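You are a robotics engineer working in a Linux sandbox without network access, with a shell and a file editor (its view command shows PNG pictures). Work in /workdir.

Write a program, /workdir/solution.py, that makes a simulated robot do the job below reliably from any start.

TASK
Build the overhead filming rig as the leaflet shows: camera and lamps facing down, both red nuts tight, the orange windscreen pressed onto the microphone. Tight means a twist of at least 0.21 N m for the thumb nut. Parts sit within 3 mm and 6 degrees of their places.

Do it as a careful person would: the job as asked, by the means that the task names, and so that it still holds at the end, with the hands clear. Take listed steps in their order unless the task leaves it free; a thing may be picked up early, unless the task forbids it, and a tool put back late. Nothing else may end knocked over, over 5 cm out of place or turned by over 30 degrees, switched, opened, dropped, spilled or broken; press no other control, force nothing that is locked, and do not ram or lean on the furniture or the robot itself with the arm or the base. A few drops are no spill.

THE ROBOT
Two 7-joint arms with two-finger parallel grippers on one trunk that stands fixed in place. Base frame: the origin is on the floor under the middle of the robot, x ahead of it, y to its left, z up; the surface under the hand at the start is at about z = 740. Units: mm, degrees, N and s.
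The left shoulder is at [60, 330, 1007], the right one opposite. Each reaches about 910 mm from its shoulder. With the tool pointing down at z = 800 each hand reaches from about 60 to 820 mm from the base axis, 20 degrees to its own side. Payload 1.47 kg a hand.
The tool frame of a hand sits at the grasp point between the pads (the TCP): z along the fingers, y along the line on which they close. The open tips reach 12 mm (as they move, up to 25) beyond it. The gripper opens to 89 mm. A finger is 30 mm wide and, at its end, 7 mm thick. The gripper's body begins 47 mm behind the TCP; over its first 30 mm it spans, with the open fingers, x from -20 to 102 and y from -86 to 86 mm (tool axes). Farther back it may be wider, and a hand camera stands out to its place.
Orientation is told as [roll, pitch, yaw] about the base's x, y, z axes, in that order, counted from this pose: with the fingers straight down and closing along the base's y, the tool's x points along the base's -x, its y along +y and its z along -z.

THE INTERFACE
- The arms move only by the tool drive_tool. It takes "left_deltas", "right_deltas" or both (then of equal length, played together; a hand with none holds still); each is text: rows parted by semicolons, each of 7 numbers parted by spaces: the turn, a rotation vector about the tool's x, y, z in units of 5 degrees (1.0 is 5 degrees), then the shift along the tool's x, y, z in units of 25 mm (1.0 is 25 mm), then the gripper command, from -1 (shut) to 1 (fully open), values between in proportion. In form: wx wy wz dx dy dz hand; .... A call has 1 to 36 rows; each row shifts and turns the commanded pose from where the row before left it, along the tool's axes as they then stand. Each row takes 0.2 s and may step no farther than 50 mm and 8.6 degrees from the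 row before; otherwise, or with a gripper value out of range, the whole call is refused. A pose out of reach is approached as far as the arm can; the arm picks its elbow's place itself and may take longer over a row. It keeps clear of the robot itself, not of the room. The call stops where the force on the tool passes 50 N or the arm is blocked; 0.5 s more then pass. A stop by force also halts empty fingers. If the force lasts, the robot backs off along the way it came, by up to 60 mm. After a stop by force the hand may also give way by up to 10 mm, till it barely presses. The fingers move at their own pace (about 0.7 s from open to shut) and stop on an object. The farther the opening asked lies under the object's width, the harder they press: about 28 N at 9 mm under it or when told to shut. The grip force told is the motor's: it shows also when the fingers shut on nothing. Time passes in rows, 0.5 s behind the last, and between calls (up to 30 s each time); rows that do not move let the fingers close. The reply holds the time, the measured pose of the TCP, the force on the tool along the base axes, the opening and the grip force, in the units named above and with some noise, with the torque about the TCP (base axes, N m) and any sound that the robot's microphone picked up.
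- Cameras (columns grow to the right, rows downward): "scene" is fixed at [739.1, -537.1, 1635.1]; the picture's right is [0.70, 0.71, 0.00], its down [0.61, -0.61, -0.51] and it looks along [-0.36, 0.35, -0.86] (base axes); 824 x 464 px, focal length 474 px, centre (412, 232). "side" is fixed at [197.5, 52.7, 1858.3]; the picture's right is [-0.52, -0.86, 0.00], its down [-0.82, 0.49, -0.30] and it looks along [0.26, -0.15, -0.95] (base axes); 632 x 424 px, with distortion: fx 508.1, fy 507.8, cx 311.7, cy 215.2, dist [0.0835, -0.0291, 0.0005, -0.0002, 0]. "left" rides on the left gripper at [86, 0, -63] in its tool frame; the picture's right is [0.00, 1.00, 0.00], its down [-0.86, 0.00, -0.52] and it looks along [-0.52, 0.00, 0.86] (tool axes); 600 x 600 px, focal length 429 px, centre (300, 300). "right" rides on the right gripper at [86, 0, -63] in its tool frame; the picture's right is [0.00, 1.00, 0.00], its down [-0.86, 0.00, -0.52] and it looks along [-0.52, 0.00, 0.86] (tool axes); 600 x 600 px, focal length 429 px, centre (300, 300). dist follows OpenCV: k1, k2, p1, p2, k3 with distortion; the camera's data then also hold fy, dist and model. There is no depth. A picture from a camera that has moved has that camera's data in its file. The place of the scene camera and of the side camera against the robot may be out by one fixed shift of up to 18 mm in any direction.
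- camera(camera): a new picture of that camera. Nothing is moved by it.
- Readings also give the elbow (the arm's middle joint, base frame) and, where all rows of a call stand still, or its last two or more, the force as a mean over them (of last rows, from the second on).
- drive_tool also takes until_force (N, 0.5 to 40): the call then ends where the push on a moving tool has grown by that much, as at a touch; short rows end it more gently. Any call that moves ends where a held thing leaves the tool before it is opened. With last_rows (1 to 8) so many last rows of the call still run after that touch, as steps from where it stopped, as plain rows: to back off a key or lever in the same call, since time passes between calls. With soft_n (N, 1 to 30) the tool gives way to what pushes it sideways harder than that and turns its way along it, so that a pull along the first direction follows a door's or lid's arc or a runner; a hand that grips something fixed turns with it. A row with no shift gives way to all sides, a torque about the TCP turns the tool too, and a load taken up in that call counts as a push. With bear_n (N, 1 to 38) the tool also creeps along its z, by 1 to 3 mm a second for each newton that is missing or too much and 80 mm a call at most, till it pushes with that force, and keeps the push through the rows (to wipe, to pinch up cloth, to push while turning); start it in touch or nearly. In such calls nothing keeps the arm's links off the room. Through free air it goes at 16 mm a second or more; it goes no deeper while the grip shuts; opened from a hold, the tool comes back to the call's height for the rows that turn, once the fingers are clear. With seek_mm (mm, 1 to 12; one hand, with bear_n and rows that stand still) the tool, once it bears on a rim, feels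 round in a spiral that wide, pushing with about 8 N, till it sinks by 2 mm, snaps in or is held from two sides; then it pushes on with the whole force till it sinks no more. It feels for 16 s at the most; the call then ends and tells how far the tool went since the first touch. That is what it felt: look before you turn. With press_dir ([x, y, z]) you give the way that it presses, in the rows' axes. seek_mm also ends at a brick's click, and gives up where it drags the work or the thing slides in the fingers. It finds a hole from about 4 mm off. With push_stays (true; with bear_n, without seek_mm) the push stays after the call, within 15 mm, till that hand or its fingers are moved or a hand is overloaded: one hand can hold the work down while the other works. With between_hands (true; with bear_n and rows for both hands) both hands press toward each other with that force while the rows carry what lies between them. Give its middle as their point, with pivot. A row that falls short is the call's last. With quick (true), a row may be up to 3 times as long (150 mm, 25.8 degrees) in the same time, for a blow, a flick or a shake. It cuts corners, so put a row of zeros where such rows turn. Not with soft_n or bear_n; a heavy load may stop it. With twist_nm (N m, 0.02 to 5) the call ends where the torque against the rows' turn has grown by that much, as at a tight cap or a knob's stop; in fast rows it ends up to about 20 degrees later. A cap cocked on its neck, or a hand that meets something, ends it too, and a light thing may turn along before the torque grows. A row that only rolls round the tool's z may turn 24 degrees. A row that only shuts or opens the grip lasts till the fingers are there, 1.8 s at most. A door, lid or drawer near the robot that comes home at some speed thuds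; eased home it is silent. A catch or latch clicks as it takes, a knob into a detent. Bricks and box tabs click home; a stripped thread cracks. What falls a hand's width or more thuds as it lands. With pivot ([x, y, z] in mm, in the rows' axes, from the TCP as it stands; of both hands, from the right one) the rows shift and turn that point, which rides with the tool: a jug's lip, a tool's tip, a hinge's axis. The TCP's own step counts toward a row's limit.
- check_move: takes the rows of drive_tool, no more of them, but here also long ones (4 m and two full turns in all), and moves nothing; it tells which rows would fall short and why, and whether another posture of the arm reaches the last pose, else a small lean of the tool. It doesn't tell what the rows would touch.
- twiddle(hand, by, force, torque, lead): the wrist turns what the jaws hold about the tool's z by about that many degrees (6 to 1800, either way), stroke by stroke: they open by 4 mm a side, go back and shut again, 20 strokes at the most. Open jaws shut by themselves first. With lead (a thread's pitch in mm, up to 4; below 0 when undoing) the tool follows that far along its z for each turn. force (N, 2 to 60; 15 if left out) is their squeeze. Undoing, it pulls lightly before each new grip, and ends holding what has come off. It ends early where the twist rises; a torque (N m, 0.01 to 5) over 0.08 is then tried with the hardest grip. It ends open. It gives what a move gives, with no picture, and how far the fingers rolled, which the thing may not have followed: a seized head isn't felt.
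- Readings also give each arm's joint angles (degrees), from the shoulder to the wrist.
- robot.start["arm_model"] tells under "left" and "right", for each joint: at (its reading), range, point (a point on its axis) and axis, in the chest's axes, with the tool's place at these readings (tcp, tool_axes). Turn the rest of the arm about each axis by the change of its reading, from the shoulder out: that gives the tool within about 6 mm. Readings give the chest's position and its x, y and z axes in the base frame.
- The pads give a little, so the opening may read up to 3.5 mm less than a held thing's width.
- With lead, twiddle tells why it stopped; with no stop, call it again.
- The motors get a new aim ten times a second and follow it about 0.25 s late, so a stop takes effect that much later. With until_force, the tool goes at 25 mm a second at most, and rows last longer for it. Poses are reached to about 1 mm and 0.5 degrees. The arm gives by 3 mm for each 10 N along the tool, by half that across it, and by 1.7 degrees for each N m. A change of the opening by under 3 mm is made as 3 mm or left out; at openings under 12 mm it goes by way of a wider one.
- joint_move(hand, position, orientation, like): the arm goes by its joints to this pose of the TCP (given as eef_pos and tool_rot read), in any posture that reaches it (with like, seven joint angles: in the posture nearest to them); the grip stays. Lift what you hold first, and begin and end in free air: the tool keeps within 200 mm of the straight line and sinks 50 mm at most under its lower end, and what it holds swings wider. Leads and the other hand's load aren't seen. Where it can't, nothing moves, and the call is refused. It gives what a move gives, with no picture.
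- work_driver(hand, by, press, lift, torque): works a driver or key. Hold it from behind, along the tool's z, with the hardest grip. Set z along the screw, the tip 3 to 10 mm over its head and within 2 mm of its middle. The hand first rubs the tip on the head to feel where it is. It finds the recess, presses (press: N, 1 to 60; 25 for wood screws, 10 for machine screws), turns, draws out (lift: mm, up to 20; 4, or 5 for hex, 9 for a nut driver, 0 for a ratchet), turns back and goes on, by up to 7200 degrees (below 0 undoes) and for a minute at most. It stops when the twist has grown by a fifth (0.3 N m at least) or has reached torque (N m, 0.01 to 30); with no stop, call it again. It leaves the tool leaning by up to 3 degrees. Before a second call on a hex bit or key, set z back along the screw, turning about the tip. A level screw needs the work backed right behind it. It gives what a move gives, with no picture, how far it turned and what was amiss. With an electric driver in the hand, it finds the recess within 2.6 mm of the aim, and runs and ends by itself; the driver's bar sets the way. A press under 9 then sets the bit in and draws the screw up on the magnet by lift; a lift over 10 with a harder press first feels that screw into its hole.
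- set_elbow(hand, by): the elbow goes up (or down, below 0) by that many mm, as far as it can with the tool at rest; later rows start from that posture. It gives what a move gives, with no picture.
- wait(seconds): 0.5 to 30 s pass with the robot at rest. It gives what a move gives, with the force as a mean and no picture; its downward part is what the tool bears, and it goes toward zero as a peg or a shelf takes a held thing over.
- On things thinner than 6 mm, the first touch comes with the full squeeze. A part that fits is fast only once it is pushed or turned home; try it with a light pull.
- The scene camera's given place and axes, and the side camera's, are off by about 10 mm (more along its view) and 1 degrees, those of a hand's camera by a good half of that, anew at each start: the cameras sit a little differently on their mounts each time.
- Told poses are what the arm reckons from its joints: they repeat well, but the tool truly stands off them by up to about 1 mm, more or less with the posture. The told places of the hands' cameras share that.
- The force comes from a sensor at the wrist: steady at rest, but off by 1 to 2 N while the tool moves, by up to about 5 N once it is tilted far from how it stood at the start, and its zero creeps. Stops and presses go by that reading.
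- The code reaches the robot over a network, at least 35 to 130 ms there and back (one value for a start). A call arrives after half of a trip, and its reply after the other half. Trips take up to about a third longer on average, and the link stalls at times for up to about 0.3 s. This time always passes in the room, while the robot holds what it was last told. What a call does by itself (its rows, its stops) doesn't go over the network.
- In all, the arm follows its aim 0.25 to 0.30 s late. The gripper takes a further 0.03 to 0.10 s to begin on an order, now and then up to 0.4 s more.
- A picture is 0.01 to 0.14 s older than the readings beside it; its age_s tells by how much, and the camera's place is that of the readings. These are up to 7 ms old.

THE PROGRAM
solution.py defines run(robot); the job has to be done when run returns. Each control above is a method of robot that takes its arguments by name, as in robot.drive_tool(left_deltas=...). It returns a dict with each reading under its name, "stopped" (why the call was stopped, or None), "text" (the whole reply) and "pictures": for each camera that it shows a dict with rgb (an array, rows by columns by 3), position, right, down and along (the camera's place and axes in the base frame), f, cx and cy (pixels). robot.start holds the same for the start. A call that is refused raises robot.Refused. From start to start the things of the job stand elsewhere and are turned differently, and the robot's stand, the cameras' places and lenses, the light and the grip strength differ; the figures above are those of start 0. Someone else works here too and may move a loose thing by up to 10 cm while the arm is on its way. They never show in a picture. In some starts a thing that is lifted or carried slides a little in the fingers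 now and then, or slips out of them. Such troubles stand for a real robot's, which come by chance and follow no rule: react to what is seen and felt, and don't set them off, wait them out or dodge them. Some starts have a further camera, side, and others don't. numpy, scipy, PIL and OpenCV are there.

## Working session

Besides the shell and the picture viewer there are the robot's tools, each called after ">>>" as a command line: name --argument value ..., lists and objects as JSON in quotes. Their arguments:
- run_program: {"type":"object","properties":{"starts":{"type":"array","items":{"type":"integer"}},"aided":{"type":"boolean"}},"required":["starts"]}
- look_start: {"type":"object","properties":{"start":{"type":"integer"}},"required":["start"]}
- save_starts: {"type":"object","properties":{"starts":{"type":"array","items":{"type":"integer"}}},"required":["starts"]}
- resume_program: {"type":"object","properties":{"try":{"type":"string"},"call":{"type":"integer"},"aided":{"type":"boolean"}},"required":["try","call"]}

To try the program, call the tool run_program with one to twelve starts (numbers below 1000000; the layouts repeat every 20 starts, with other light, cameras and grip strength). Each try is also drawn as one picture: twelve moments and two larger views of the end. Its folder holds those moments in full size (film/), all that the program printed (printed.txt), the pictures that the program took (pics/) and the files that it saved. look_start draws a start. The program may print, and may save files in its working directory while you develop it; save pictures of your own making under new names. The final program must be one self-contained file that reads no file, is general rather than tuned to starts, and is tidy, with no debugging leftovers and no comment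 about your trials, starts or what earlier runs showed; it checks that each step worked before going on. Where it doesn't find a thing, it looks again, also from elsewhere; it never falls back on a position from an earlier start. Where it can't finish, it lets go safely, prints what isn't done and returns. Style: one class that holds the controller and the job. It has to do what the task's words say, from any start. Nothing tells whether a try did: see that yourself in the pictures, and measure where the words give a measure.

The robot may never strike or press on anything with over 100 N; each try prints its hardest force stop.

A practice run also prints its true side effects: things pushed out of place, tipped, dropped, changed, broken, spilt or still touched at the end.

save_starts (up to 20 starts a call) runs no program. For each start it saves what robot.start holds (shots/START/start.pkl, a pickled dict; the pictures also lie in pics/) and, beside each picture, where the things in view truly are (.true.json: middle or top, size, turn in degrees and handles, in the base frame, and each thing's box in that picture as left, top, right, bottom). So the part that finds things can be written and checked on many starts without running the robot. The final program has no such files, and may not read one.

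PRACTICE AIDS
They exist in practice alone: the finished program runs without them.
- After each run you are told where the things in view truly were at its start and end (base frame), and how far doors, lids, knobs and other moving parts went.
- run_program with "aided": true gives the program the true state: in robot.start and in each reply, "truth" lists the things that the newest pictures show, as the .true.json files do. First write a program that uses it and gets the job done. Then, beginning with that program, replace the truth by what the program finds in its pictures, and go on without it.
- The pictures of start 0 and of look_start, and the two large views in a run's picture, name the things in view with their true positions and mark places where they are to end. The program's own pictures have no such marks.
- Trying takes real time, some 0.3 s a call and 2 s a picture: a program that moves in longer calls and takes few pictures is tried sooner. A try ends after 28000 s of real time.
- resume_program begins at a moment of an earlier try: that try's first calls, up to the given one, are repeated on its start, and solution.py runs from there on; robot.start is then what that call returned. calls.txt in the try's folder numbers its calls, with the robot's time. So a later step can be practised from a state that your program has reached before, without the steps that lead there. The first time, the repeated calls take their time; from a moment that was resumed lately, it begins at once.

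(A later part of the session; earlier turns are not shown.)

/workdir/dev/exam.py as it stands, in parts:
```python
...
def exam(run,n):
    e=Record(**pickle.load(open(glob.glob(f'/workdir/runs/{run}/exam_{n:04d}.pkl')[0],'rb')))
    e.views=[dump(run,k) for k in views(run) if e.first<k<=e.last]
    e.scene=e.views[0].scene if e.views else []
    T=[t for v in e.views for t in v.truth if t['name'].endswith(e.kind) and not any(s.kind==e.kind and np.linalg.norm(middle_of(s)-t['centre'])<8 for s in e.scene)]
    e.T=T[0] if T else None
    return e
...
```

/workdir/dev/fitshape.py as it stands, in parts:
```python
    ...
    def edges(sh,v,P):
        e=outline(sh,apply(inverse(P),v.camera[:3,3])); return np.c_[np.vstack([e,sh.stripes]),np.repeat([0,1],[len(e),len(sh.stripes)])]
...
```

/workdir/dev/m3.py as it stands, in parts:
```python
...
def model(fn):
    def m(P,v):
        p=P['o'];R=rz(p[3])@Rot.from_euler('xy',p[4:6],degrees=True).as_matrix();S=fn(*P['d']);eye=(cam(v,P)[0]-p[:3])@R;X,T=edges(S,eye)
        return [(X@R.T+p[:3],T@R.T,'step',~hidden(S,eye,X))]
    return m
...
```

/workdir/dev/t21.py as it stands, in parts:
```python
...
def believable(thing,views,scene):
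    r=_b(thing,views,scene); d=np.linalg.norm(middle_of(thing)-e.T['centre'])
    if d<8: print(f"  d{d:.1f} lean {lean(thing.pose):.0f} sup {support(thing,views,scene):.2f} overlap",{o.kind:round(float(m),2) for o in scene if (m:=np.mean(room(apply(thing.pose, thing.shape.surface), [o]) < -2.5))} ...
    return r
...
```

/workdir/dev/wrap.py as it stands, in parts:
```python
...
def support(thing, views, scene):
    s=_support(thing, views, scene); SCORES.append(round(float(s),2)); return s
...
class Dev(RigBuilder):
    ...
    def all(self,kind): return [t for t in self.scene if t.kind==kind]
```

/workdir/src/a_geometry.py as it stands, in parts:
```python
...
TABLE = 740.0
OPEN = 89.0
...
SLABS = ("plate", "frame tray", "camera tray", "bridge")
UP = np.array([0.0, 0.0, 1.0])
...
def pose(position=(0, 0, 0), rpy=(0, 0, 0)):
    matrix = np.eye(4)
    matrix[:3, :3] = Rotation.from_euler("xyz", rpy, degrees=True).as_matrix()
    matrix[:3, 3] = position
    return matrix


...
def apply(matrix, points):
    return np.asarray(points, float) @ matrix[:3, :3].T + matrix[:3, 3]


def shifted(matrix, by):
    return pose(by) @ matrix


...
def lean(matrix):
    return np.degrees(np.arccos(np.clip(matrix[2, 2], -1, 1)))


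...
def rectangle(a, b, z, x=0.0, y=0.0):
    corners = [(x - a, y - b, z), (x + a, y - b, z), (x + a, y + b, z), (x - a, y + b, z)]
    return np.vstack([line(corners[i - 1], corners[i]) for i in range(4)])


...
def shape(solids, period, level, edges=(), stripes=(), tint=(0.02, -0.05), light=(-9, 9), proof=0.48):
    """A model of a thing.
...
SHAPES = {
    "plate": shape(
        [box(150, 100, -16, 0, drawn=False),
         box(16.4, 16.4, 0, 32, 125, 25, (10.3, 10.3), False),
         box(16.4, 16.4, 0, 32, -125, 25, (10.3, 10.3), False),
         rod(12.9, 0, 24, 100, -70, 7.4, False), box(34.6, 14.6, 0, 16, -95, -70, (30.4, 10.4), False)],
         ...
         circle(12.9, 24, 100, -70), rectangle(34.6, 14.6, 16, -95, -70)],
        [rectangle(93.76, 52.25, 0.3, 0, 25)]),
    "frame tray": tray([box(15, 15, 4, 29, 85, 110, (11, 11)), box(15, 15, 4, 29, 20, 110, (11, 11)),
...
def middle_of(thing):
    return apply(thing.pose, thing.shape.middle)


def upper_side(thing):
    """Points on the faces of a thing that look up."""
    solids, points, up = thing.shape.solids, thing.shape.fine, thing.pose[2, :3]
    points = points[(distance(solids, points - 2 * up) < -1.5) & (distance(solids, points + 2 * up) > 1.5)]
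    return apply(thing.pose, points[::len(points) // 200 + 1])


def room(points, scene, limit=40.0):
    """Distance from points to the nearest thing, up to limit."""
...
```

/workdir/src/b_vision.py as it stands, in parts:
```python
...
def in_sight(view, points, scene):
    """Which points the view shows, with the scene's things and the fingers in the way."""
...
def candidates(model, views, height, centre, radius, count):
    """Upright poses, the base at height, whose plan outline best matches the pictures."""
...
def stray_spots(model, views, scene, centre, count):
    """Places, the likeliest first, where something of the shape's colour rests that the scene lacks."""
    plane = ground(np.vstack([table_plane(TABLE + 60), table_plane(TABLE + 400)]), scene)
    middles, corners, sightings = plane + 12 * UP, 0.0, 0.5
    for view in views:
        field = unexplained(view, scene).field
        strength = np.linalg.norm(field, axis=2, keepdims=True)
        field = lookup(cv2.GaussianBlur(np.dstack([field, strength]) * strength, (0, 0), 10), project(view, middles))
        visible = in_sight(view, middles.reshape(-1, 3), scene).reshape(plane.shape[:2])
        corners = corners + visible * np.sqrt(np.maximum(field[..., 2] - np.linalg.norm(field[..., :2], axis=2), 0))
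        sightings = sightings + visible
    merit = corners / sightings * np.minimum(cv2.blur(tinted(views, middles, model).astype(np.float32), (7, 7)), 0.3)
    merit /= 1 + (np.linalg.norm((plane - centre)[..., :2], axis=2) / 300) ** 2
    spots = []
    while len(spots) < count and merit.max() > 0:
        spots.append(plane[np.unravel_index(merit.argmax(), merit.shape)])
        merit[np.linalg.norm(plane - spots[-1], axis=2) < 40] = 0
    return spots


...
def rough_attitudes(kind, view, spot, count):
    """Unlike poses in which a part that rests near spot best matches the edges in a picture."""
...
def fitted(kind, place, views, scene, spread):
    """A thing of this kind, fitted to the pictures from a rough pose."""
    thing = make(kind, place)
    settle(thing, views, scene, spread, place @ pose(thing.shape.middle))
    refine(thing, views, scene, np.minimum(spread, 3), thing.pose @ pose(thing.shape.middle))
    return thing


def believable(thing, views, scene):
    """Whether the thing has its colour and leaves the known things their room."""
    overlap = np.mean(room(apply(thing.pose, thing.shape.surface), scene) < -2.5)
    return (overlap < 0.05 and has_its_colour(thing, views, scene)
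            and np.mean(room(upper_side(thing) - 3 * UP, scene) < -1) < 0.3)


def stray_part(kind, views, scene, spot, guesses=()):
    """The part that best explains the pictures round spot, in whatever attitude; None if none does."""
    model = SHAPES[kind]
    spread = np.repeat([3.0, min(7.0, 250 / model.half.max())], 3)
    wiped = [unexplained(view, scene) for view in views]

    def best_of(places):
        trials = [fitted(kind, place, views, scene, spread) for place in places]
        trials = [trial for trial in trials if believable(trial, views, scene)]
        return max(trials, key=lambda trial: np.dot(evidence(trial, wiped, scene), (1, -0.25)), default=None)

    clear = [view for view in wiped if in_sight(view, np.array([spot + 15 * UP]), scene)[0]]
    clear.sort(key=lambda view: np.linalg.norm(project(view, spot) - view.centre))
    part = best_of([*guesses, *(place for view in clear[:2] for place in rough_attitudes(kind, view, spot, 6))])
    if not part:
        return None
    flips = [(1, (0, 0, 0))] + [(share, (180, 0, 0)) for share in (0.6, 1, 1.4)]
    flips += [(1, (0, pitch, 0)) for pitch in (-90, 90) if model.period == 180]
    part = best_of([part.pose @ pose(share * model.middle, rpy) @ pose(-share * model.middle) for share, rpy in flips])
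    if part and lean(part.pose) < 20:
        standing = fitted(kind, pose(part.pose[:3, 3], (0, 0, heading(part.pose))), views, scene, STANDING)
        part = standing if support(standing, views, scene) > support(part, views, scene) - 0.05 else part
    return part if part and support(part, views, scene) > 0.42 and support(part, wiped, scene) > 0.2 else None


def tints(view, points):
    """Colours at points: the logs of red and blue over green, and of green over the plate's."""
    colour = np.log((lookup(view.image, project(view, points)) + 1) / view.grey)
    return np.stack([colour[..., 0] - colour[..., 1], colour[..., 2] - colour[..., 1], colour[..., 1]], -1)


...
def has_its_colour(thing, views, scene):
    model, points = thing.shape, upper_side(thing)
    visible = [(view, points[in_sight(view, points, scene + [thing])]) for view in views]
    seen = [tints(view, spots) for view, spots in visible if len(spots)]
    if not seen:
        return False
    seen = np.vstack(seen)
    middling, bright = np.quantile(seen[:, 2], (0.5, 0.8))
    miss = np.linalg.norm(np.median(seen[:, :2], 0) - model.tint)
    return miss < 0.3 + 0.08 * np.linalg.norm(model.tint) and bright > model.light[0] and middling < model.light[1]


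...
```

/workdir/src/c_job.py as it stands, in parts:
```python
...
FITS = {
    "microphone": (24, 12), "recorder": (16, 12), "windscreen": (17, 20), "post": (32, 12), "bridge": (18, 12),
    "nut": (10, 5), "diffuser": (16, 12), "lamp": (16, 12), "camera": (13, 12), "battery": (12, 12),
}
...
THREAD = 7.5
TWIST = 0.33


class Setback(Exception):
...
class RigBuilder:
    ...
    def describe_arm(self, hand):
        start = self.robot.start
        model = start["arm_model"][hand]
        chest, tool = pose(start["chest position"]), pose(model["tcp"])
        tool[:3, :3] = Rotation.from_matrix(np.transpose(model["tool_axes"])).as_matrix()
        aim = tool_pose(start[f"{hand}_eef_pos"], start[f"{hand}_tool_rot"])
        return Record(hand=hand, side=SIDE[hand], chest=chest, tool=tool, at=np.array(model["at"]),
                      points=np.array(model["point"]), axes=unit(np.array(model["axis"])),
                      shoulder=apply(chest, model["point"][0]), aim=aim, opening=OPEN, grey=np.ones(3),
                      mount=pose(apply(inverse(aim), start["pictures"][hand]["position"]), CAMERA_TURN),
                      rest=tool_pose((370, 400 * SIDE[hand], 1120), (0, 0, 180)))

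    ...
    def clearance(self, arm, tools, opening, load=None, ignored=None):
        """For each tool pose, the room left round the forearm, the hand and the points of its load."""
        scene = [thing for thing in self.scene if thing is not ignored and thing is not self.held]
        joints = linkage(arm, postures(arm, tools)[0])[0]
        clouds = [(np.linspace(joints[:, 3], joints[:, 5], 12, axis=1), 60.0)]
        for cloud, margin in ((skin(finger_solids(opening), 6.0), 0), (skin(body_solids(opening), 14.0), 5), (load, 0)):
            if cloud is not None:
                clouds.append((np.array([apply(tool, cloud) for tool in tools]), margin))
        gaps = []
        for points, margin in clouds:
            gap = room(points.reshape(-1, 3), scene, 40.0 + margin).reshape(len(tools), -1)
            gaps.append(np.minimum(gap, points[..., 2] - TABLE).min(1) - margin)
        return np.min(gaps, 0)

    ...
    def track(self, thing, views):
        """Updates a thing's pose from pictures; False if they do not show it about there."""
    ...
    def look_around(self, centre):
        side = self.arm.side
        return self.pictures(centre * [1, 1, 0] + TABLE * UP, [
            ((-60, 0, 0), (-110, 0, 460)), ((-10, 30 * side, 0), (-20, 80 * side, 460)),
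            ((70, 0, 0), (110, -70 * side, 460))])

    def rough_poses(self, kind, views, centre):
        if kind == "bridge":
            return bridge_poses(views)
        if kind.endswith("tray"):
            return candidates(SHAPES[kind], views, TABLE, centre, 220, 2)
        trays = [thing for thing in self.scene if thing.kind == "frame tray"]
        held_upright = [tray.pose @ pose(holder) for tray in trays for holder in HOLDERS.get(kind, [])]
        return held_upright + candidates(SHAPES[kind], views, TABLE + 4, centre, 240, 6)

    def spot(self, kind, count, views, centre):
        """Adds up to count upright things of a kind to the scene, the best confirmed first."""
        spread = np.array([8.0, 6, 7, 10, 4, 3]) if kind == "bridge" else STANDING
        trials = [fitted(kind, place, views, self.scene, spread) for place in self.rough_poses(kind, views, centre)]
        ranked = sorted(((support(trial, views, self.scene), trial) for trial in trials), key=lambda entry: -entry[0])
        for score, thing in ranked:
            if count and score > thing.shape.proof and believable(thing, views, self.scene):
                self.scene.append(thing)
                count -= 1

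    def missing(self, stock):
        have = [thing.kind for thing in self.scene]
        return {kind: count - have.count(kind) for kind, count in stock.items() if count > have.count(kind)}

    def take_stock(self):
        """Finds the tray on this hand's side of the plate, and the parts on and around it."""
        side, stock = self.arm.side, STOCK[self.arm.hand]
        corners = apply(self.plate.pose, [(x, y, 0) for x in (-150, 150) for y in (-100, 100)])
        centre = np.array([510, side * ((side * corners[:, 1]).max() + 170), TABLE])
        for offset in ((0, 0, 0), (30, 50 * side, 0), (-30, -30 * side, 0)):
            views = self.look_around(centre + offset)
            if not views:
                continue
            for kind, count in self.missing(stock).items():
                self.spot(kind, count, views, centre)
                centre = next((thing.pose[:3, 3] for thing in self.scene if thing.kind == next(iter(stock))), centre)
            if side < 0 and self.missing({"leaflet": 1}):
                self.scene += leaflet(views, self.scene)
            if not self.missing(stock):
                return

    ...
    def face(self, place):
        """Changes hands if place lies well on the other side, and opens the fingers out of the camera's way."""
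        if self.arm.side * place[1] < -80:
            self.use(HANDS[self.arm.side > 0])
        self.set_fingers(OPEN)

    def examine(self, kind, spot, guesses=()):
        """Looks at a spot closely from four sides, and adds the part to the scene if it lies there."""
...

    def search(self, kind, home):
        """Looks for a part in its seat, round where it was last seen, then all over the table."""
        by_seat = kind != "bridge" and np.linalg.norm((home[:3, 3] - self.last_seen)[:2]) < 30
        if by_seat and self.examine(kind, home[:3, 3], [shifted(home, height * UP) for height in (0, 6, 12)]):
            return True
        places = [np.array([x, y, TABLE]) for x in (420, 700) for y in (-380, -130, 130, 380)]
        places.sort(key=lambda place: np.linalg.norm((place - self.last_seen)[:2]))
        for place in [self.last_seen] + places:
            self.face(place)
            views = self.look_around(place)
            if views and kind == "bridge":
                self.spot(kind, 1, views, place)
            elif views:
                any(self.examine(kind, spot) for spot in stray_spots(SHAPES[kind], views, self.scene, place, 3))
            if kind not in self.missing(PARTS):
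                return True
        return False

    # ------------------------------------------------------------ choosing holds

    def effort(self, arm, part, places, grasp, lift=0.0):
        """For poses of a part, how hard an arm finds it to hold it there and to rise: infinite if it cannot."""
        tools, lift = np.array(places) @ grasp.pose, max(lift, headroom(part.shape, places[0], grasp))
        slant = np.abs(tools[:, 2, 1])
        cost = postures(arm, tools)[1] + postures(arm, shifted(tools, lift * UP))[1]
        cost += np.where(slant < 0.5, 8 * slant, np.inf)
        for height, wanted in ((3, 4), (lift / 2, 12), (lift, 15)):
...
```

```bash
cd /workdir; cat dev/wrap.py dev/mk.py dev/e1.py dev/e5.py dev/drops.py dev/off.py dev/exam.py dev/t21.py dev/t6.py dev/t11.py dev/vis.py; cat dev/lg dev/ls dev/cl; ls
```

```text
# ================================================================ development wrapper
import pickle, time, base64, zlib, traceback
np.set_printoptions(precision=1, suppress=True, linewidth=200)
def log(*a):
    with open('log.txt', 'a') as f: print(*a, file=f)
def brief(P): return f"{P[:3,3]} {Rotation.from_matrix(P[:3,:3]).as_euler('xyz',degrees=True)}"
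def delta(A,B):
    D=inverse(A)@B; return f"d{D[:3,3]} r{Rotation.from_matrix(D[:3,:3]).as_rotvec(degrees=True)}"
_support = support
SCORES=[]
def support(thing, views, scene):
    s=_support(thing, views, scene); SCORES.append(round(float(s),2)); return s
def slim(things): return [(t.kind,t.pose.copy()) for t in things if t.kind in SHAPES]
class Dev(RigBuilder):
    import random; rng=random.Random(0); n=0; pics=0; t_pick=0; last_short=None
    def call(self, control, **a):
        try: r=super().call(control, **a)
        except self.robot.Refused as e: log('REFUSED',control,e); raise
        except Setback as e: self.n+=1; self.note(control,a); log('DROP',e,'held for',round(self.reading['time']-self.t_pick,1),'s'); raise
        self.n+=1
        if not(control=='camera' or a=={'seconds':.5}): self.note(control,a)
        return r
    def pick(self,part,grasp):
        self.t_pick=self.reading['time']; return super().pick(part,grasp)
    def set_fingers(self,w):
        super().set_fingers(w)
        if w==0: self.t_pick=self.reading['time']
    def release(self,*a):
        log('held',round(self.reading['time']-self.t_pick,1),'s'); return super().release(*a)
    def note(self,control,a):
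        l=self.reading; h=self.arm.hand
        o={k:v for k,v in a.items() if not k.endswith('deltas') and k not in('hand','like','position','orientation')}
        rows=sum(v.count(';')+1 for k,v in a.items() if k.endswith('deltas'))
        extra=''
        known=('left_','right_','chest','time:','left joints allow','right joints allow'); text=[t for t in l['text'].split('\n') if t and not t.startswith(known)]
        log(f"  #{self.n} t{l['time']} {h[0]} {control[:5]}{rows or ''} {o or ''} p{l[h+'_eef_pos']} {l[h+'_tool_rot']} e{self.tool()[:3,3]-(a.get('position') or self.arm.aim[:3,3])} F{l[h+'_contact_force']} T{l[h+'_ft_torque']} w{l[h+'_gripper_width']} J{[int(j) for j in l[h+'_joint angles']]}", *text)
    def look(self):
        v=super().look(); v.n=self.n
        ok,jpg=cv2.imencode('.png',self.reading['pictures'][self.arm.hand]['rgb'])
        pickle.dump(dict(png=jpg,view={k:x for k,x in vars(v).items() if k not in('image','field')},scene=slim(self.scene),held=self.held and (self.held.kind,self.held.in_hand),truth=self.reading.get('truth')),open(f'view_{self.n:04d}.pkl','wb'))
        log(f'  #{self.n} picture'); return v
    def track(self, thing, views, *a, **k):
        b=thing.pose; SCORES.clear(); r=super().track(thing, views, *a, **k); log('track',thing.kind,r,SCORES,brief(thing.pose),'moved',thing.pose[:3,3]-b[:3,3],delta(b,thing.pose).split(' r')[1],self.err(thing)); return r
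    def err(self,thing):
        T=[t for t in self.reading.get('truth') or [] if thing.kind.split()[-1] in t['name'].split()[-1]]
        if not T: return ''
        c=apply(thing.pose,thing.shape.middle); t=min(T,key=lambda t:np.linalg.norm(c-t['centre'])); return f"vs truth {c-t['centre']} tilt {lean(thing.pose):.0f}/{t['tilt']}"
    def check_hold(self, view):
        b=self.held.in_hand; SCORES.clear(); r=super().check_hold(view); log('hold',self.held.kind,SCORES[0],max(SCORES),delta(b,self.held.in_hand),self.err(self.held)); return r
    def spot(self,kind,count,views,centre,*a):
        n=len(self.scene); SCORES.clear(); t=time.process_time(); r=super().spot(kind,count,views,centre,*a); log('spot',kind,SCORES,[brief(t.pose) for t in self.scene[n:]],f'{time.process_time()-t:.1f}s'); return r
    def calibrate(self,h):
        b=self.arm.mount; super().calibrate(h); log('mount',delta(b,self.arm.mount),'plate',brief(self.plate.pose))
    def plan(self,part,seat):
        t=time.process_time(); r=super().plan(part,seat); log('PLAN',part.kind,r and (r.hand,'w',r.grasp.width,'tilt',r.grasp.tilt),f'{time.process_time()-t:.1f}s'); return r
    def plan_righting(self,part):
        t=time.process_time(); m=super().plan_righting(part); sg=lambda T: np.sign(T[2,0])*(180-lean(T))
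        log(f"RIGHT {part.kind} {m.hand[0]} w{m.grasp.width:.0f}/{m.grasp.opening:.0f} g{m.grasp.cost:.1f} {sg(part.pose@m.grasp.pose):.0f}>{sg(m.place@m.grasp.pose):.0f} lean {lean(part.pose):.0f}>{lean(m.place):.0f} at {m.place[:3,3]} {time.process_time()-t:.0f}s"); return m
    def examine(self,kind,spot,guesses=()):
        t=time.process_time(); n=self.n; SCORES.clear(); r=super().examine(kind,spot,guesses)
        pickle.dump(dict(kind=kind,spot=spot,guesses=list(guesses),first=n,last=self.n,found=r and self.scene[-1].pose,truth=self.reading.get('truth')),open(f'exam_{self.n:04d}.pkl','wb'))
        log('EXAM',self.n,kind,spot,r,SCORES[-2:],self.err(self.scene[-1]) if r else '',f'{time.process_time()-t:.0f}s'); return r
    def route(self,goal):
        t=time.process_time(); r=super().route(goal); t=time.process_time()-t
        if t>1.5: log(f'route {len(r)} rows {t:.1f}s')
        return r
    def shortfall(self,*a):
        r=super().shortfall(*a)
        if r!=self.last_short: log('SHORT',self.held.kind,round(r,1))
        self.last_short=r; return r
    def height_in_seat(self,part,seat):
        SCORES.clear(); r=super().height_in_seat(part,seat); log('SEAT',part.kind,r and round(r,1),SCORES,self.err(part)); return r
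    def search(self,kind,home):
        self.call('camera',camera='scene'); log('LIES',kind,'last seen',self.last_seen,[(t['centre'],t['tilt']) for t in self.reading.get('truth') or [] if t['name'].endswith(kind)])
        return super().search(kind,home)
    def advance(self,*a):
        try: return super().advance(*a)
        except Setback as e: log('SETBACK',e); raise
    chance=0; tossed=False
    def bring(self,seat):
        if not self.tossed and self.rng.random()<self.chance*(.5 if self.held.kind=='bridge' else 1): self.tossed=True; self.toss(seat)
        return super().bring(seat)
    def toss(self,seat):
        part,arm=self.held,self.arm; lift=FITS[part.kind][0]+28
        way=[arm.aim]+self.route(shifted(self.handiest(part,seat_pose(seat),part.grasp,lift)@part.grasp.pose,lift*UP)); path=sweep(arm,postures(arm,way)[0])
        dist=np.r_[0,np.cumsum(np.linalg.norm(np.diff(path[:,:3,3],axis=0),axis=1))]
        k=int(np.clip(np.searchsorted(dist,self.rng.uniform(-.2,1)*dist[-1]),2,len(path)-3))
        self.drive(path[:k-2]); self.held=None; rows=[]
        for i,g in enumerate(path[k-2:k+3]):
            st=inverse(arm.aim)@g; arm.aim=g
            if i==1: arm.opening=min(part.grasp.width+14,89)
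            rows.append(" ".join(f"{x:.5f}" for x in (*Rotation.from_matrix(st[:3,:3]).as_rotvec(degrees=True)/5,*st[:3,3]/25,2*arm.opening/OPEN-1)))
        self.call('drive_tool',**{f'{arm.hand}_deltas':'; '.join(rows)}); arm.aim=self.tool(); self.call('wait',seconds=1); self.set_fingers(0)
        self.held=part; log('TOSS',part.kind,path[k][:3,3]); self.save('toss'); self.call('wait',seconds=.5)
    def fit(self,kind,*a):
        self.tossed=False; r=super().fit(kind,*a); self.save(kind); return r
    def save(self,name=None):
        state={k:v for k,v in vars(self).items() if k not in('robot','reading')}
        state['reading']={k:v for k,v in self.reading.items() if k not in('pictures','arm_model')}
        pickle.dump(state,open(f'state_{self.n:04d}.pkl','wb')); log('== checkpoint',self.n,name or '')
    def restore(self,blob):
        vars(self).update(pickle.loads(zlib.decompress(base64.b64decode(blob))))
        for t in self.scene:
            if t.kind in SHAPES: t.shape=SHAPES[t.kind]
        if 'left_eef_pos' not in self.reading: self.call('wait',seconds=0.5)
    def all(self,kind): return [t for t in self.scene if t.kind==kind]
#!/usr/bin/env python3
"""mk.py EXPERIMENT [run call] -> solution.py ;  mk.py final"""
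import sys,glob,pickle,zlib,base64
src='\n\n'.join(open(f).read() for f in sorted(glob.glob('/workdir/src/*.py')))
if sys.argv[1]!='final':
    blob=None
    if len(sys.argv)>2:
        st=pickle.load(open(glob.glob(f'/workdir/runs/{sys.argv[2]}*/state_{int(sys.argv[3]):04d}.pkl')[0],'rb'))
        for t in st['scene']:
            if t.kind!='leaflet': t.shape=None
        blob=base64.b64encode(zlib.compress(pickle.dumps(st))).decode()
    src+=open('/workdir/dev/wrap.py').read()+f'\nSTATE={blob!r}\n'+open(f'/workdir/dev/{sys.argv[1]}.py').read()
    src+='''
def run(robot):
    if STATE:
        d=Dev.__new__(Dev); d.robot=robot; d.reading=robot.start; d.restore(STATE)
    else: d=Dev(robot)
    try: experiment(d)
    except Exception: log(traceback.format_exc()); print('EXC',traceback.format_exc().splitlines()[-1])
'''
open('/workdir/solution.py','w').write(src); compile(src,'s','exec')
def experiment(d):
    d.work(); log('END')
def experiment(d):
    d.rng=d.random.Random(int(d.reading['left_eef_pos'][0]*10)+SEED); d.chance=0.55
    d.work(); log('END')
SEED=0
exec(open('/workdir/dev/off.py').read())
def drops(prefix='025'):
    out=[]
    for f in sorted(glob.glob(f'/workdir/runs/{prefix}_*/drop_*.pkl')):
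        r=pickle.load(open(f,'rb')); r['run']=f.split('/')[-2]
        if r['truth']: r['T']=r['truth'][0]; out.append(Record(**r))
    return sorted(out,key=lambda r:list(FITS).index(r.kind))
# offline harness: loads all of src and gives a builder without a robot
import sys,pickle,glob,time,json
sys.path.insert(0,'/workdir/dev')
exec(open('/workdir/dev/vis.py').read()); exec(open('/workdir/src/c_job.py').read())
from truth import truth as shot_truth
def builder(s=0):
    return RigBuilder(Record(start=pickle.load(open(f'/workdir/shots/{s}/start.pkl','rb')),Refused=RuntimeError))
exec(open('/workdir/dev/vis.py').read())
def exam(run,n):
    e=Record(**pickle.load(open(glob.glob(f'/workdir/runs/{run}/exam_{n:04d}.pkl')[0],'rb')))
    e.views=[dump(run,k) for k in views(run) if e.first<k<=e.last]
    e.scene=e.views[0].scene if e.views else []
    T=[t for v in e.views for t in v.truth if t['name'].endswith(e.kind) and not any(s.kind==e.kind and np.linalg.norm(middle_of(s)-t['centre'])<8 for s in e.scene)]
    e.T=T[0] if T else None
    return e
if __name__=='__main__':
    rows=[]
    for a in sys.argv[1:]:
        run,n=a.split(':'); e=exam('028_start'+run if len(run)<3 else run,int(n)); c=e.T['centre'] if e.T else e.spot
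        r=130 if e.kind=='post' else 70
        ims=[crop(gam(v.rgb),np.round(project(v,np.array(c))),r,330) for v in e.views]; ims+=[np.zeros((330,330,3),np.uint8)]*(4-len(ims)); rows.append(np.hstack(ims))
    cv2.imwrite('/workdir/v/o.png',np.vstack(rows)[...,::-1])
__name__='x'; exec(open('/workdir/dev/exam.py').read())
_b=believable
def believable(thing,views,scene):
    r=_b(thing,views,scene); d=np.linalg.norm(middle_of(thing)-e.T['centre'])
    if d<8: print(f"  d{d:.1f} lean {lean(thing.pose):.0f} sup {support(thing,views,scene):.2f} overlap",{o.kind:round(float(m),2) for o in scene if (m:=np.mean(room(apply(thing.pose, thing.shape.surface), [o]) < -2.5))},has_its_colour(thing,views,scene),round(np.mean(room(upper_side(thing) - 3 * UP, scene) < -1),2))
    return r
for a in sys.argv[1:]:
    run,n=a.split(':'); e=exam('028_start'+run,int(n)); print(a,e.T['centre'],e.T['tilt'],e.spot); stray_part(e.kind,e.views,e.scene,e.spot,e.guesses)
exec(open('/workdir/dev/drops.py').read())
from multiprocessing import Pool
cv2.setNumThreads(1)
D=drops(); far=sys.argv[1]=='far'
def one(i):
    r=D[i]
    if len(r.near)<2 or r.kind=='bridge': return None
    V=[dump(r.run,n) for n in (r.far if far else r.near)]
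    if r.kind=='post' and not far: return None
    scene=V[0].scene; c=np.array(r.T['centre']); rng=np.random.default_rng(i)
    if far: spot=min(stray_spots(SHAPES[r.kind],V,scene,r.at,16),key=lambda s:np.linalg.norm(s-c))
    else: spot=ground(np.array([c+np.r_[rng.uniform(-8,8,2),0]]),scene)[0]
    t=time.time(); th=stray_part(r.kind,V,scene,spot); t=time.time()-t
    if not th: return f"{i}:{r.kind[:4]} NONE",None
    s=support(th,V,scene); e=middle_of(th)-c; dl=lean(th.pose)-r.T['tilt']
    if r.kind=='battery': dl=min(dl,180-lean(th.pose)-r.T['tilt'],key=abs)
    v=min(V,key=lambda v:np.linalg.norm(project(v,c)-300)); bad=np.linalg.norm(e)>4 or abs(dl)>6
    im=overlay(v,[th],scene,r=0,s=200); cv2.putText(im,f"{i} {s:.2f} {dl:.0f}",(2,12),0,.45,(255,255,0),1)
    return f"{i}{r.kind[:3]} {s:.2f}"+(f" BAD e{np.linalg.norm(e):.0f} dt{dl:.0f} {t:.0f}s" if bad else ''),im if bad else None
idx=[int(a) for a in sys.argv[2:]] or range(len(D))
with Pool(2) as p: R=p.map(one,idx,1)
R=[x for x in R if x]; print(' | '.join(x[0] for x in R)); ims=[x[1] for x in R if x[1] is not None]
while len(ims)%7: ims.append(ims[0]*0)
if ims: cv2.imwrite(f'/workdir/v/{sys.argv[1]}.png',np.vstack([np.hstack(ims[i:i+7]) for i in range(0,len(ims),7)])[...,::-1])
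# offline: righting plans for the recorded drops
exec(open('/workdir/dev/drops.py').read())
from multiprocessing import Pool
cv2.setNumThreads(1)
D=drops(); PP=pickle.load(open('v/poses.pkl','rb'))
def brief(P): return f"{P[:3,3].round()}{tool_angles(P).round()}"
def one(i):
    r=D[i]; v=dump(r.run,r.near[0]); B=builder(int(r.run.split('start')[1])); B.scene=v.scene; B.plate=v.scene[0]
    part=make(r.kind,PP[i]); B.scene.append(part); o=f"{i} {r.kind[:4]} t{r.T['tilt']}"; t=time.time()
    for step in range(4):
        if lean(part.pose)<45 and min(B.effort(a,part,alike(part.shape,part.pose),hold(*g,tl)).min() for a in B.arms.values() for g in GRIPS[r.kind] for tl in (0,16,30))<9: o+=' OK'; break
        try: m=B.plan_righting(part)
        except Setback as e: o+=' NONE'; break
        B.arm=B.arms[m.hand]; P=B.handiest(part,part.pose,m.grasp); sg=lambda T: np.sign(T[2,0])*(180-lean(T))
        o+=f" [{m.hand[0]} w{m.grasp.width:.0f} g{m.grasp.cost:.1f} c{m.cost:.1f} {sg(P@m.grasp.pose):.0f}>{sg(m.place@m.grasp.pose):.0f} lean{lean(m.place):.0f}]"
        part.pose=m.place
    return o+f" {time.time()-t:.0f}s"
idx=[int(a) for a in sys.argv[1:]] or [i for i in PP if D[i].T['tilt']>5 and i not in (0,3,5,7,9,17,20,32,47,48,49,55)]
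with Pool(2) as p:
    for o in p.imap(one,idx): print(o,flush=True)
import sys,pickle,glob,time
sys.path.insert(0,'/workdir/dev')
from view import crop,gam,grid
from truth import truth
for _f in ('a_geometry','b_vision'): exec(open(f'/workdir/src/{_f}.py').read())
np.set_printoptions(precision=2,suppress=True,linewidth=170)
NAMES={'plate':'filming plate','frame tray':'frame tray','camera tray':'camera tray','microphone':'microphone','recorder':'sound recorder','windscreen':'microphone windscreen','post':'square post','bridge':'camera bridge','nut':'thumb nut','diffuser':'lamp diffuser','lamp':'puck lamp','camera':'video camera','battery':'camera battery'}
NOM=pose((86,0,-63),(-31.13,0,90))
def mkview(p,l,hand,mount=np.eye(4)):
    told=np.eye(4); told[:3,:3]=Rotation.from_matrix(np.array([p['right'],p['down'],p['along']]).T).as_matrix(); told[:3,3]=p['position']
    tool=told@inverse(NOM); tool[:3,3]=l[hand+'_eef_pos']; raw=told; told=tool@NOM
    img=cv2.GaussianBlur(p['rgb'].astype(np.float32),(0,0),0.7)
    return Record(rgb=p['rgb'],image=img,field=edge_field(img),told=told,camera=told@mount,focal=p['f'],centre=np.array([p['cx'],p['cy']])-.5,tool=tool,raw=raw,width=l[hand+'_gripper_width'],hand=hand)
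def ld(s,n,mount=np.eye(4)):
    p,l,t=pickle.load(open(f'/workdir/runs/010_start{s}/pic_{n}.pkl','rb')); return mkview(p,l,'left' if n[0]=='l' else 'right',mount)
def mkthing(kind,P): return Record(kind=kind,shape=SHAPES[kind],pose=P)
def overlay(v,things,scene=None,c=None,r=300,s=600):
    pts=np.vstack([project(v,apply(t.pose,seen_edges(v,t,scene or [])[:,:3])) for t in things])
    if c is None: c=np.round((pts.min(0)+pts.max(0))/2) if not r else (300,300)
    c=np.array(c); r=r or int(min(300,max(25,(pts.max(0)-pts.min(0)).max()*.65)))
    im=crop(gam(v.rgb),c,r,s).copy()
    for u in (pts-c+r+.5)*s/(2*r)-.5: cv2.circle(im,(int(u[0]*16),int(u[1]*16)),12,(255,0,255),-1,cv2.LINE_AA,4)
    return im
import functools
@functools.lru_cache(None)
def truth(s):
    out=[]
    for f in glob.glob(f'/workdir/runs/010_start{s}/pic_*.pkl'):
        for t in pickle.load(open(f,'rb'))[2]:
            if not any(o['name']==t['name'] and np.linalg.norm(np.subtract(o['centre'],t['centre']))<5 for o in out): out.append(t)
    return out
def dump(run,n):
    d=pickle.load(open(sorted(glob.glob(f'/workdir/runs/{run}*/view_{n:04d}.pkl'),key=len)[0],'rb')); v=Record(**d['view']); v.rgb=cv2.imdecode(d['png'],1)
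    v.image=cv2.GaussianBlur(v.rgb.astype(np.float32),(0,0),0.7); v.field=edge_field(v.image); v.scene=[make(*x) for x in d['scene']]; v.held=d['held']; v.truth=d['truth']; return v
def views(run): return sorted(int(f[-8:-4]) for f in glob.glob(f'/workdir/runs/{run}*/view_*.pkl'))
#!/bin/bash
# lg [run-prefix] : log of the newest (or given) run
d=$(ls -d /workdir/runs/${1}* | tail -1); cat $d/log.txt
#!/bin/bash
# ls [run-prefix] : log without the plain call lines
/workdir/dev/lg $1 | grep -vE '^  #' | cut -c1-${2:-200}
#!/bin/bash
# cl run from to : compact call lines
/workdir/dev/lg $1 | awk -v a=$2 -v b=$3 '/^  #/{n=substr($1,2)+0} n>=a&&n<=b' | sed -E "s/ t[0-9.]+ / /; s/\{'press_dir[^}]*//; s/'press_dir[^]]*\]//; s/, /,/g; s/ +/ /g; s/ J\[[^]]*\]//; s/stopped in row/STOP/; s/\((left|right) hand\)//" | cut -c1-${4:-170}
dev
pics
runs
shots
solution.py
src
start0
v
```

```bash
cd /workdir; mkdir -p bak; cp -r src bak/src_1700; export OMP_NUM_THREADS=1; python3 dev/exam.py 21:1071 31:461 28:285 20:337; dev/ls 028_start28 | tail -22 | cut -c1-180
```

```text
SETBACK no hand can take the post where it lies
PLAN post None 0.2s
SETBACK no hand can take the post where it lies
PLAN post None 0.3s
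SETBACK no hand can take the post where it lies
PLAN post None 0.2s
SETBACK no hand can take the post where it lies
PLAN post None 0.2s
SETBACK no hand can take the post where it lies
PLAN post None 0.2s
SETBACK no hand can take the post where it lies
PLAN post None 0.3s
SETBACK no hand can take the post where it lies
PLAN post None 0.3s
SETBACK no hand can take the post where it lies
PLAN post None 0.3s
SETBACK no hand can take the post where it lies
PLAN post None 0.2s
SETBACK no hand can take the post where it lies
PLAN post None 0.2s
SETBACK no hand can take the post where it lies
END
```

View /workdir/v/o.png

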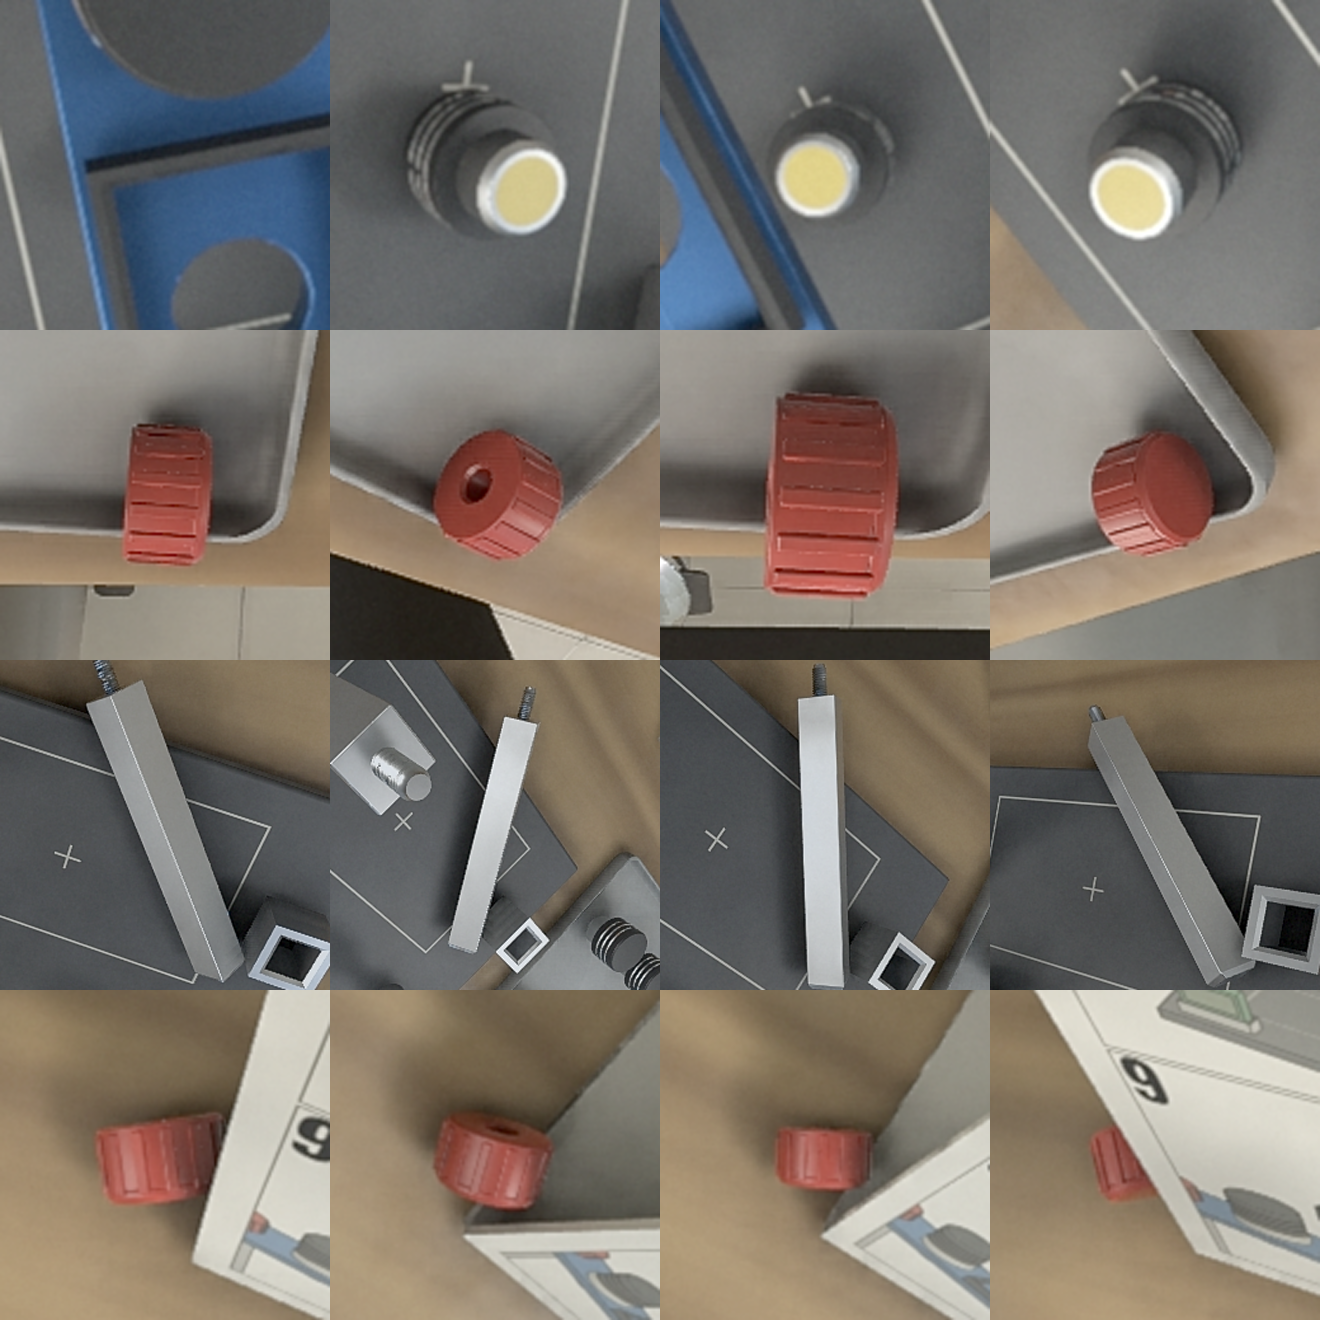

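```bash
cd /workdir; export OMP_NUM_THREADS=1; cat > /tmp/p1.py <<'EOF'
import re
def sub(f,a,b,n=1):
    s=open(f).read(); assert s.count(a)>=1,(f,a); assert n!=1 or s.count(a)==1,(f,a,s.count(a)); open(f,'w').write(s.replace(a,b))
EOF
cat > /tmp/e.py <<'EOF'
exec(open('/tmp/p1.py').read())
A,B,C=[f'/workdir/src/{n}.py' for n in('a_geometry','b_vision','c_job')]
# side limit
sub(C,"aim=aim, opening=OPEN, grey=np.ones(3),","aim=aim, opening=OPEN, grey=np.ones(3), limit=np.inf,")
sub(C,"""            gaps.append(np.minimum(gap, points[..., 2] - TABLE).min(1) - margin)""",
"""            gap = np.min([gap, points[..., 2] - TABLE, arm.limit - arm.side * points[..., 1]], 0)
            gaps.append(gap.min(1) - margin)""")
sub(C,"""            for kind, count in self.missing(stock).items():
                self.spot(kind, count, views, centre)
                centre = next((thing.pose[:3, 3] for thing in self.scene if thing.kind == next(iter(stock))), centre)
""","""            for kind, count in self.missing(stock).items():
                for thing in itertools.islice(self.upright(kind, views, centre), count):
                    self.scene.append(thing)
                    if kind.endswith("tray"):
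                        centre, self.arm.limit = thing.pose[:3, 3], side * thing.pose[1, 3] + SIDE_ROOM
""")
sub(C,'''    def spot(self, kind, count, views, centre):
        """Adds up to count upright things of a kind to the scene, the best confirmed first."""
''','''    def upright(self, kind, views, centre):
        """Yields the upright things of a kind that the pictures show and the scene lacks, the clearest first."""
''')
sub(C,"""            if count and score > thing.shape.proof and believable(thing, views, self.scene):
                self.scene.append(thing)
                count -= 1
""","""            if score > thing.shape.proof and believable(thing, views, self.scene):
                yield thing
""")
sub(C,"""        return held_upright + candidates(SHAPES[kind], views, TABLE + 4, centre, 240, 6)
""","""        places = candidates(SHAPES[kind], views, TABLE + 4, centre, 240, 6)
        raised = candidates(SHAPES[kind], views, TABLE + 16, self.plate.pose[:3, 3], 150, 2)
        return held_upright + places + raised
""")
sub(C,"TWIST = 0.33\n","TWIST = 0.33\nSIDE_ROOM = 335.0  # how far to the side of its tray's middle an arm may go\n")
s=open(C).read(); i=s.index("    def search(self, kind, home):"); j=s.index("    # ------------------------------------------------------------ choosing holds")
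s=s[:i]+'''    def search(self, kind, home):
        """Looks for a part at its seat, round where it was last seen, then all over the table."""
        seated = [shifted(home, height * UP) for height in np.linspace(0, FITS[kind][0], 4)]
        if np.linalg.norm((home[:3, 3] - self.last_seen)[:2]) < 40 and self.examine(kind, home[:3, 3], seated):
            return True
        places = [np.array([x, y, TABLE]) for x in (420, 700) for y in (-380, -130, 130, 380)]
        places.sort(key=lambda place: np.linalg.norm((place - self.last_seen)[:2]))
        for place in [self.last_seen] + places:
            self.face(place)
            views = self.look_around(place)
            if not views:
                continue
            for tray in self.scene:
                if tray.kind.endswith("tray"):
                    self.track(tray, views)
            leads = [(thing.pose[:3, 3], [thing.pose]) for thing in self.upright(kind, views, place)][:1]
            if kind != "bridge":
                leads += [(spot, []) for spot in stray_spots(SHAPES[kind], views, self.scene, place, 3)]
            if any(self.examine(kind, *lead) for lead in leads):
                return True
        return False

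'''+s[j:]
open(C,'w').write(s)
sub(A,"[rectangle(93.76, 52.25, 0.3, 0, 25)]),","[rectangle(93.76, 52.25, 0.3, 0, 25)]),")
EOF
python3 /tmp/e.py; cat > dev/t22.py <<'EOF'
__name__='x'; exec(open('/workdir/dev/exam.py').read())
e=exam('028_start21',1071); print(e.T)
th=fitted('lamp',pose(np.array(e.T['centre'])+[0,0,20],(180,0,0)),e.views,e.scene,np.full(6,3.)); print(middle_of(th),lean(th.pose),support(th,e.views,e.scene))
pts=upper_side(th); seen=np.vstack([tints(v,p) for v in e.views if len(p:=pts[in_sight(v,pts,e.scene+[th])])])
print(len(seen),np.quantile(seen,(.1,.3,.5,.7,.9),axis=0))
EOF
python3 dev/t22.py; python3 dev/t21.py 31:461 23:727 20:337
```

```text
{'name': 'puck lamp', 'centre': [518.0, 135.0, 776.0], 'size': [40.0, 40.0, 40.0], 'yaw': -87.0, 'tilt': 180, 'foot_top_z': [756.0, 796.0]}
[517.24 135.34 775.25] 179.6133799366597 0.5141476073763701
476 [[-0.   -0.56 -0.87]
 [ 0.02 -0.44 -0.34]
 [ 0.07 -0.18  0.77]
 [ 0.11 -0.02  0.85]
 [ 0.12  0.    0.92]]
31:461 [344.0, 340.0, 758.0] 90 [354. 335. 744.]
  d1.2 lean 29 sup 0.24 overlap {} True 0.0
  d1.4 lean 29 sup 0.26 overlap {} True 0.0
  d1.9 lean 152 sup 0.19 overlap {} True 0.0
  d1.8 lean 151 sup 0.21 overlap {} True 0.0
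23:727 [564.0, 48.0, 929.0] 20 [552.    50.   923.95]
  d0.8 lean 21 sup 0.83 overlap {'bridge': 0.1} True 0.0
20:337 [712.0, -87.0, 754.0] 90 [696. -88. 740.]
  d6.9 lean 114 sup 0.23 overlap {} False 0.0
  d5.0 lean 32 sup 0.21 overlap {} True 0.0
  d2.5 lean 1 sup 0.20 overlap {} True 0.0
  d6.9 lean 85 sup 0.17 overlap {} True 0.0
  d2.5 lean 26 sup 0.18 overlap {} True 0.0
  d2.2 lean 32 sup 0.17 overlap {} True 0.0
  d2.7 lean 3 sup 0.18 overlap {} True 0.0
  d5.4 lean 32 sup 0.22 overlap {} True 0.0
  d5.1 lean 150 sup 0.19 overlap {} True 0.0
  d5.3 lean 141 sup 0.18 overlap {} True 0.0
```

```bash
cd /workdir; export OMP_NUM_THREADS=1; cat > /tmp/e.py <<'EOF'
exec(open('/tmp/p1.py').read())
A,B,C=[f'/workdir/src/{n}.py' for n in('a_geometry','b_vision','c_job')]
sub(B,"""    overlap = np.mean(room(apply(thing.pose, thing.shape.surface), scene) < -2.5)
    return (overlap < 0.05 and has_its_colour(thing, views, scene)
            and np.mean(room(upper_side(thing) - 3 * UP, scene) < -1) < 0.3)
""","""    known = [other for other in scene if other.kind in SHAPES]
    return (np.mean(room(apply(thing.pose, thing.shape.surface), known) < -2.5) < 0.15
            and np.mean(room(upper_side(thing) - 3 * UP, known) < -1) < 0.3 and has_its_colour(thing, views, scene))
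""")
sub(B,"""    return miss < 0.3 + 0.08 * np.linalg.norm(model.tint) and bright > model.light[0] and middling < model.light[1]
""","""    lit_right = lean(thing.pose) > 120 or (bright > model.light[0] and middling < model.light[1])
    return lit_right and miss < 0.3 + 0.08 * np.linalg.norm(model.tint)
""")
sub(B,"""    part = best_of([*guesses, *(place for view in clear[:2] for place in rough_attitudes(kind, view, spot, 6))])
    if not part:
        return None
""","""    rough = [place for view in clear[:2] if kind not in SLABS for place in rough_attitudes(kind, view, spot, 6)]
    part = best_of([*guesses, *rough])
    if part and not model.period and support(part, views, scene) < 0.5:
        lying = [pose(middle_of(part), (0, 90, yaw)) @ pose(-model.middle) for yaw in range(0, 180, 20)]
        part = best_of([part.pose, *lying])
    if not part:
        return None
""")
sub(B,"""    return part if part and support(part, views, scene) > 0.42 and support(part, wiped, scene) > 0.2 else None
""","""    proven = part and support(part, views, scene) > 0.36 + model.half.max() / 600
    return part if proven and support(part, wiped, scene) > 0.2 else None
""")
sub(B,"""    merit /= 1 + (np.linalg.norm((plane - centre)[..., :2], axis=2) / 300) ** 2
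""","""    merit /= 1 + (np.linalg.norm((plane - centre)[..., :2], axis=2) / 300) ** 2
    slabs = np.vstack([apply(thing.pose, thing.shape.edges[:, :3]) for thing in scene if thing.kind in SLABS])
    merit *= ((plane > slabs.min(0) - (15, 150, 99)) & (plane < slabs.max(0) + (200, 150, 99))).all(2)
""")
sub(A,"[rectangle(93.76, 52.25, 0.3, 0, 25)]),","[rectangle(93.76, 52.25, 0.3, 0, 25)]),")
EOF
python3 /tmp/e.py; cat > dev/t23.py <<'EOF'
# all exams of a run, again
__name__='x'; exec(open('/workdir/dev/exam.py').read())
from multiprocessing import Pool
cv2.setNumThreads(1)
def one(a):
    run,n=a; e=exam(run,n)
    if len(e.views)<2: return None
    t=time.time(); th=stray_part(e.kind,e.views,e.scene,e.spot,e.guesses); t=time.time()-t
    near=e.T is not None and np.linalg.norm((e.T['centre']-e.spot)[:2])<(100 if e.kind=='post' else 45)
    tag=f"{run[9:]}:{n}{e.kind[:3]}"
    if not th: return tag+' MISS'+('!' if e.found is not False else '') if near else None
    s=support(th,e.views,e.scene)
    if e.T is None: return tag+f' FALSE {s:.2f}'
    d=np.linalg.norm(middle_of(th)-e.T['centre']); dl=lean(th.pose)-e.T['tilt']
    if e.kind=='battery': dl=min(dl,180-lean(th.pose)-e.T['tilt'],key=abs)
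    return tag+f' {s:.2f}'+(f' BAD d{d:.0f} l{dl:.0f}' if d>4 or abs(dl)>8 else '')+('+' if e.found is False else '')
jobs=[(f.split('/')[-2],int(f[-8:-4])) for f in sorted(glob.glob(f'/workdir/runs/{sys.argv[1]}*/exam_*.pkl'))]
if len(sys.argv)>2: jobs=[j for j in jobs if f'{j[0][9:]}:{j[1]}' in sys.argv[2:]]
print(len(jobs))
with Pool(2) as p: print(' | '.join(x for x in p.map(one,jobs,1) if x))
EOF
ls runs/028*/exam_*.pkl | wc -l; time python3 dev/t23.py 028 21:1071 31:461 23:727 20:337 28:285
```

```text
254
5Traceback (most recent call last):
  File "/workdir/dev/t23.py", line 20, in <module>
    with Pool(2) as p: print(' | '.join(x for x in p.map(one,jobs,1) if x))
                                                   ~~~~~^^^^^^^^^^^^
    return self._map_async(func, iterable, mapstar, chunksize).get()
           ~~~~~~~~~~~~~~~~~~~~~~~~~~~~~~~~~~~~~~~~~~~~~~~~~~~~~~~^^
    raise self._value
    put(task)
    ~~~^^^^^^
    self._send_bytes(_ForkingPickler.dumps(obj))
                     ~~~~~~~~~~~~~~~~~~~~~^^^^^
    cls(buf, protocol).dump(obj)
    ~~~~~~~~~~~~~~~~~~~~~~~^^^^^
_pickle.PicklingError: Can't pickle <function one at 0x7fa517c937e0>: import of module 'x' failed

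real	0m0.398s
user	0m0.333s
sys	0m0.058s
```

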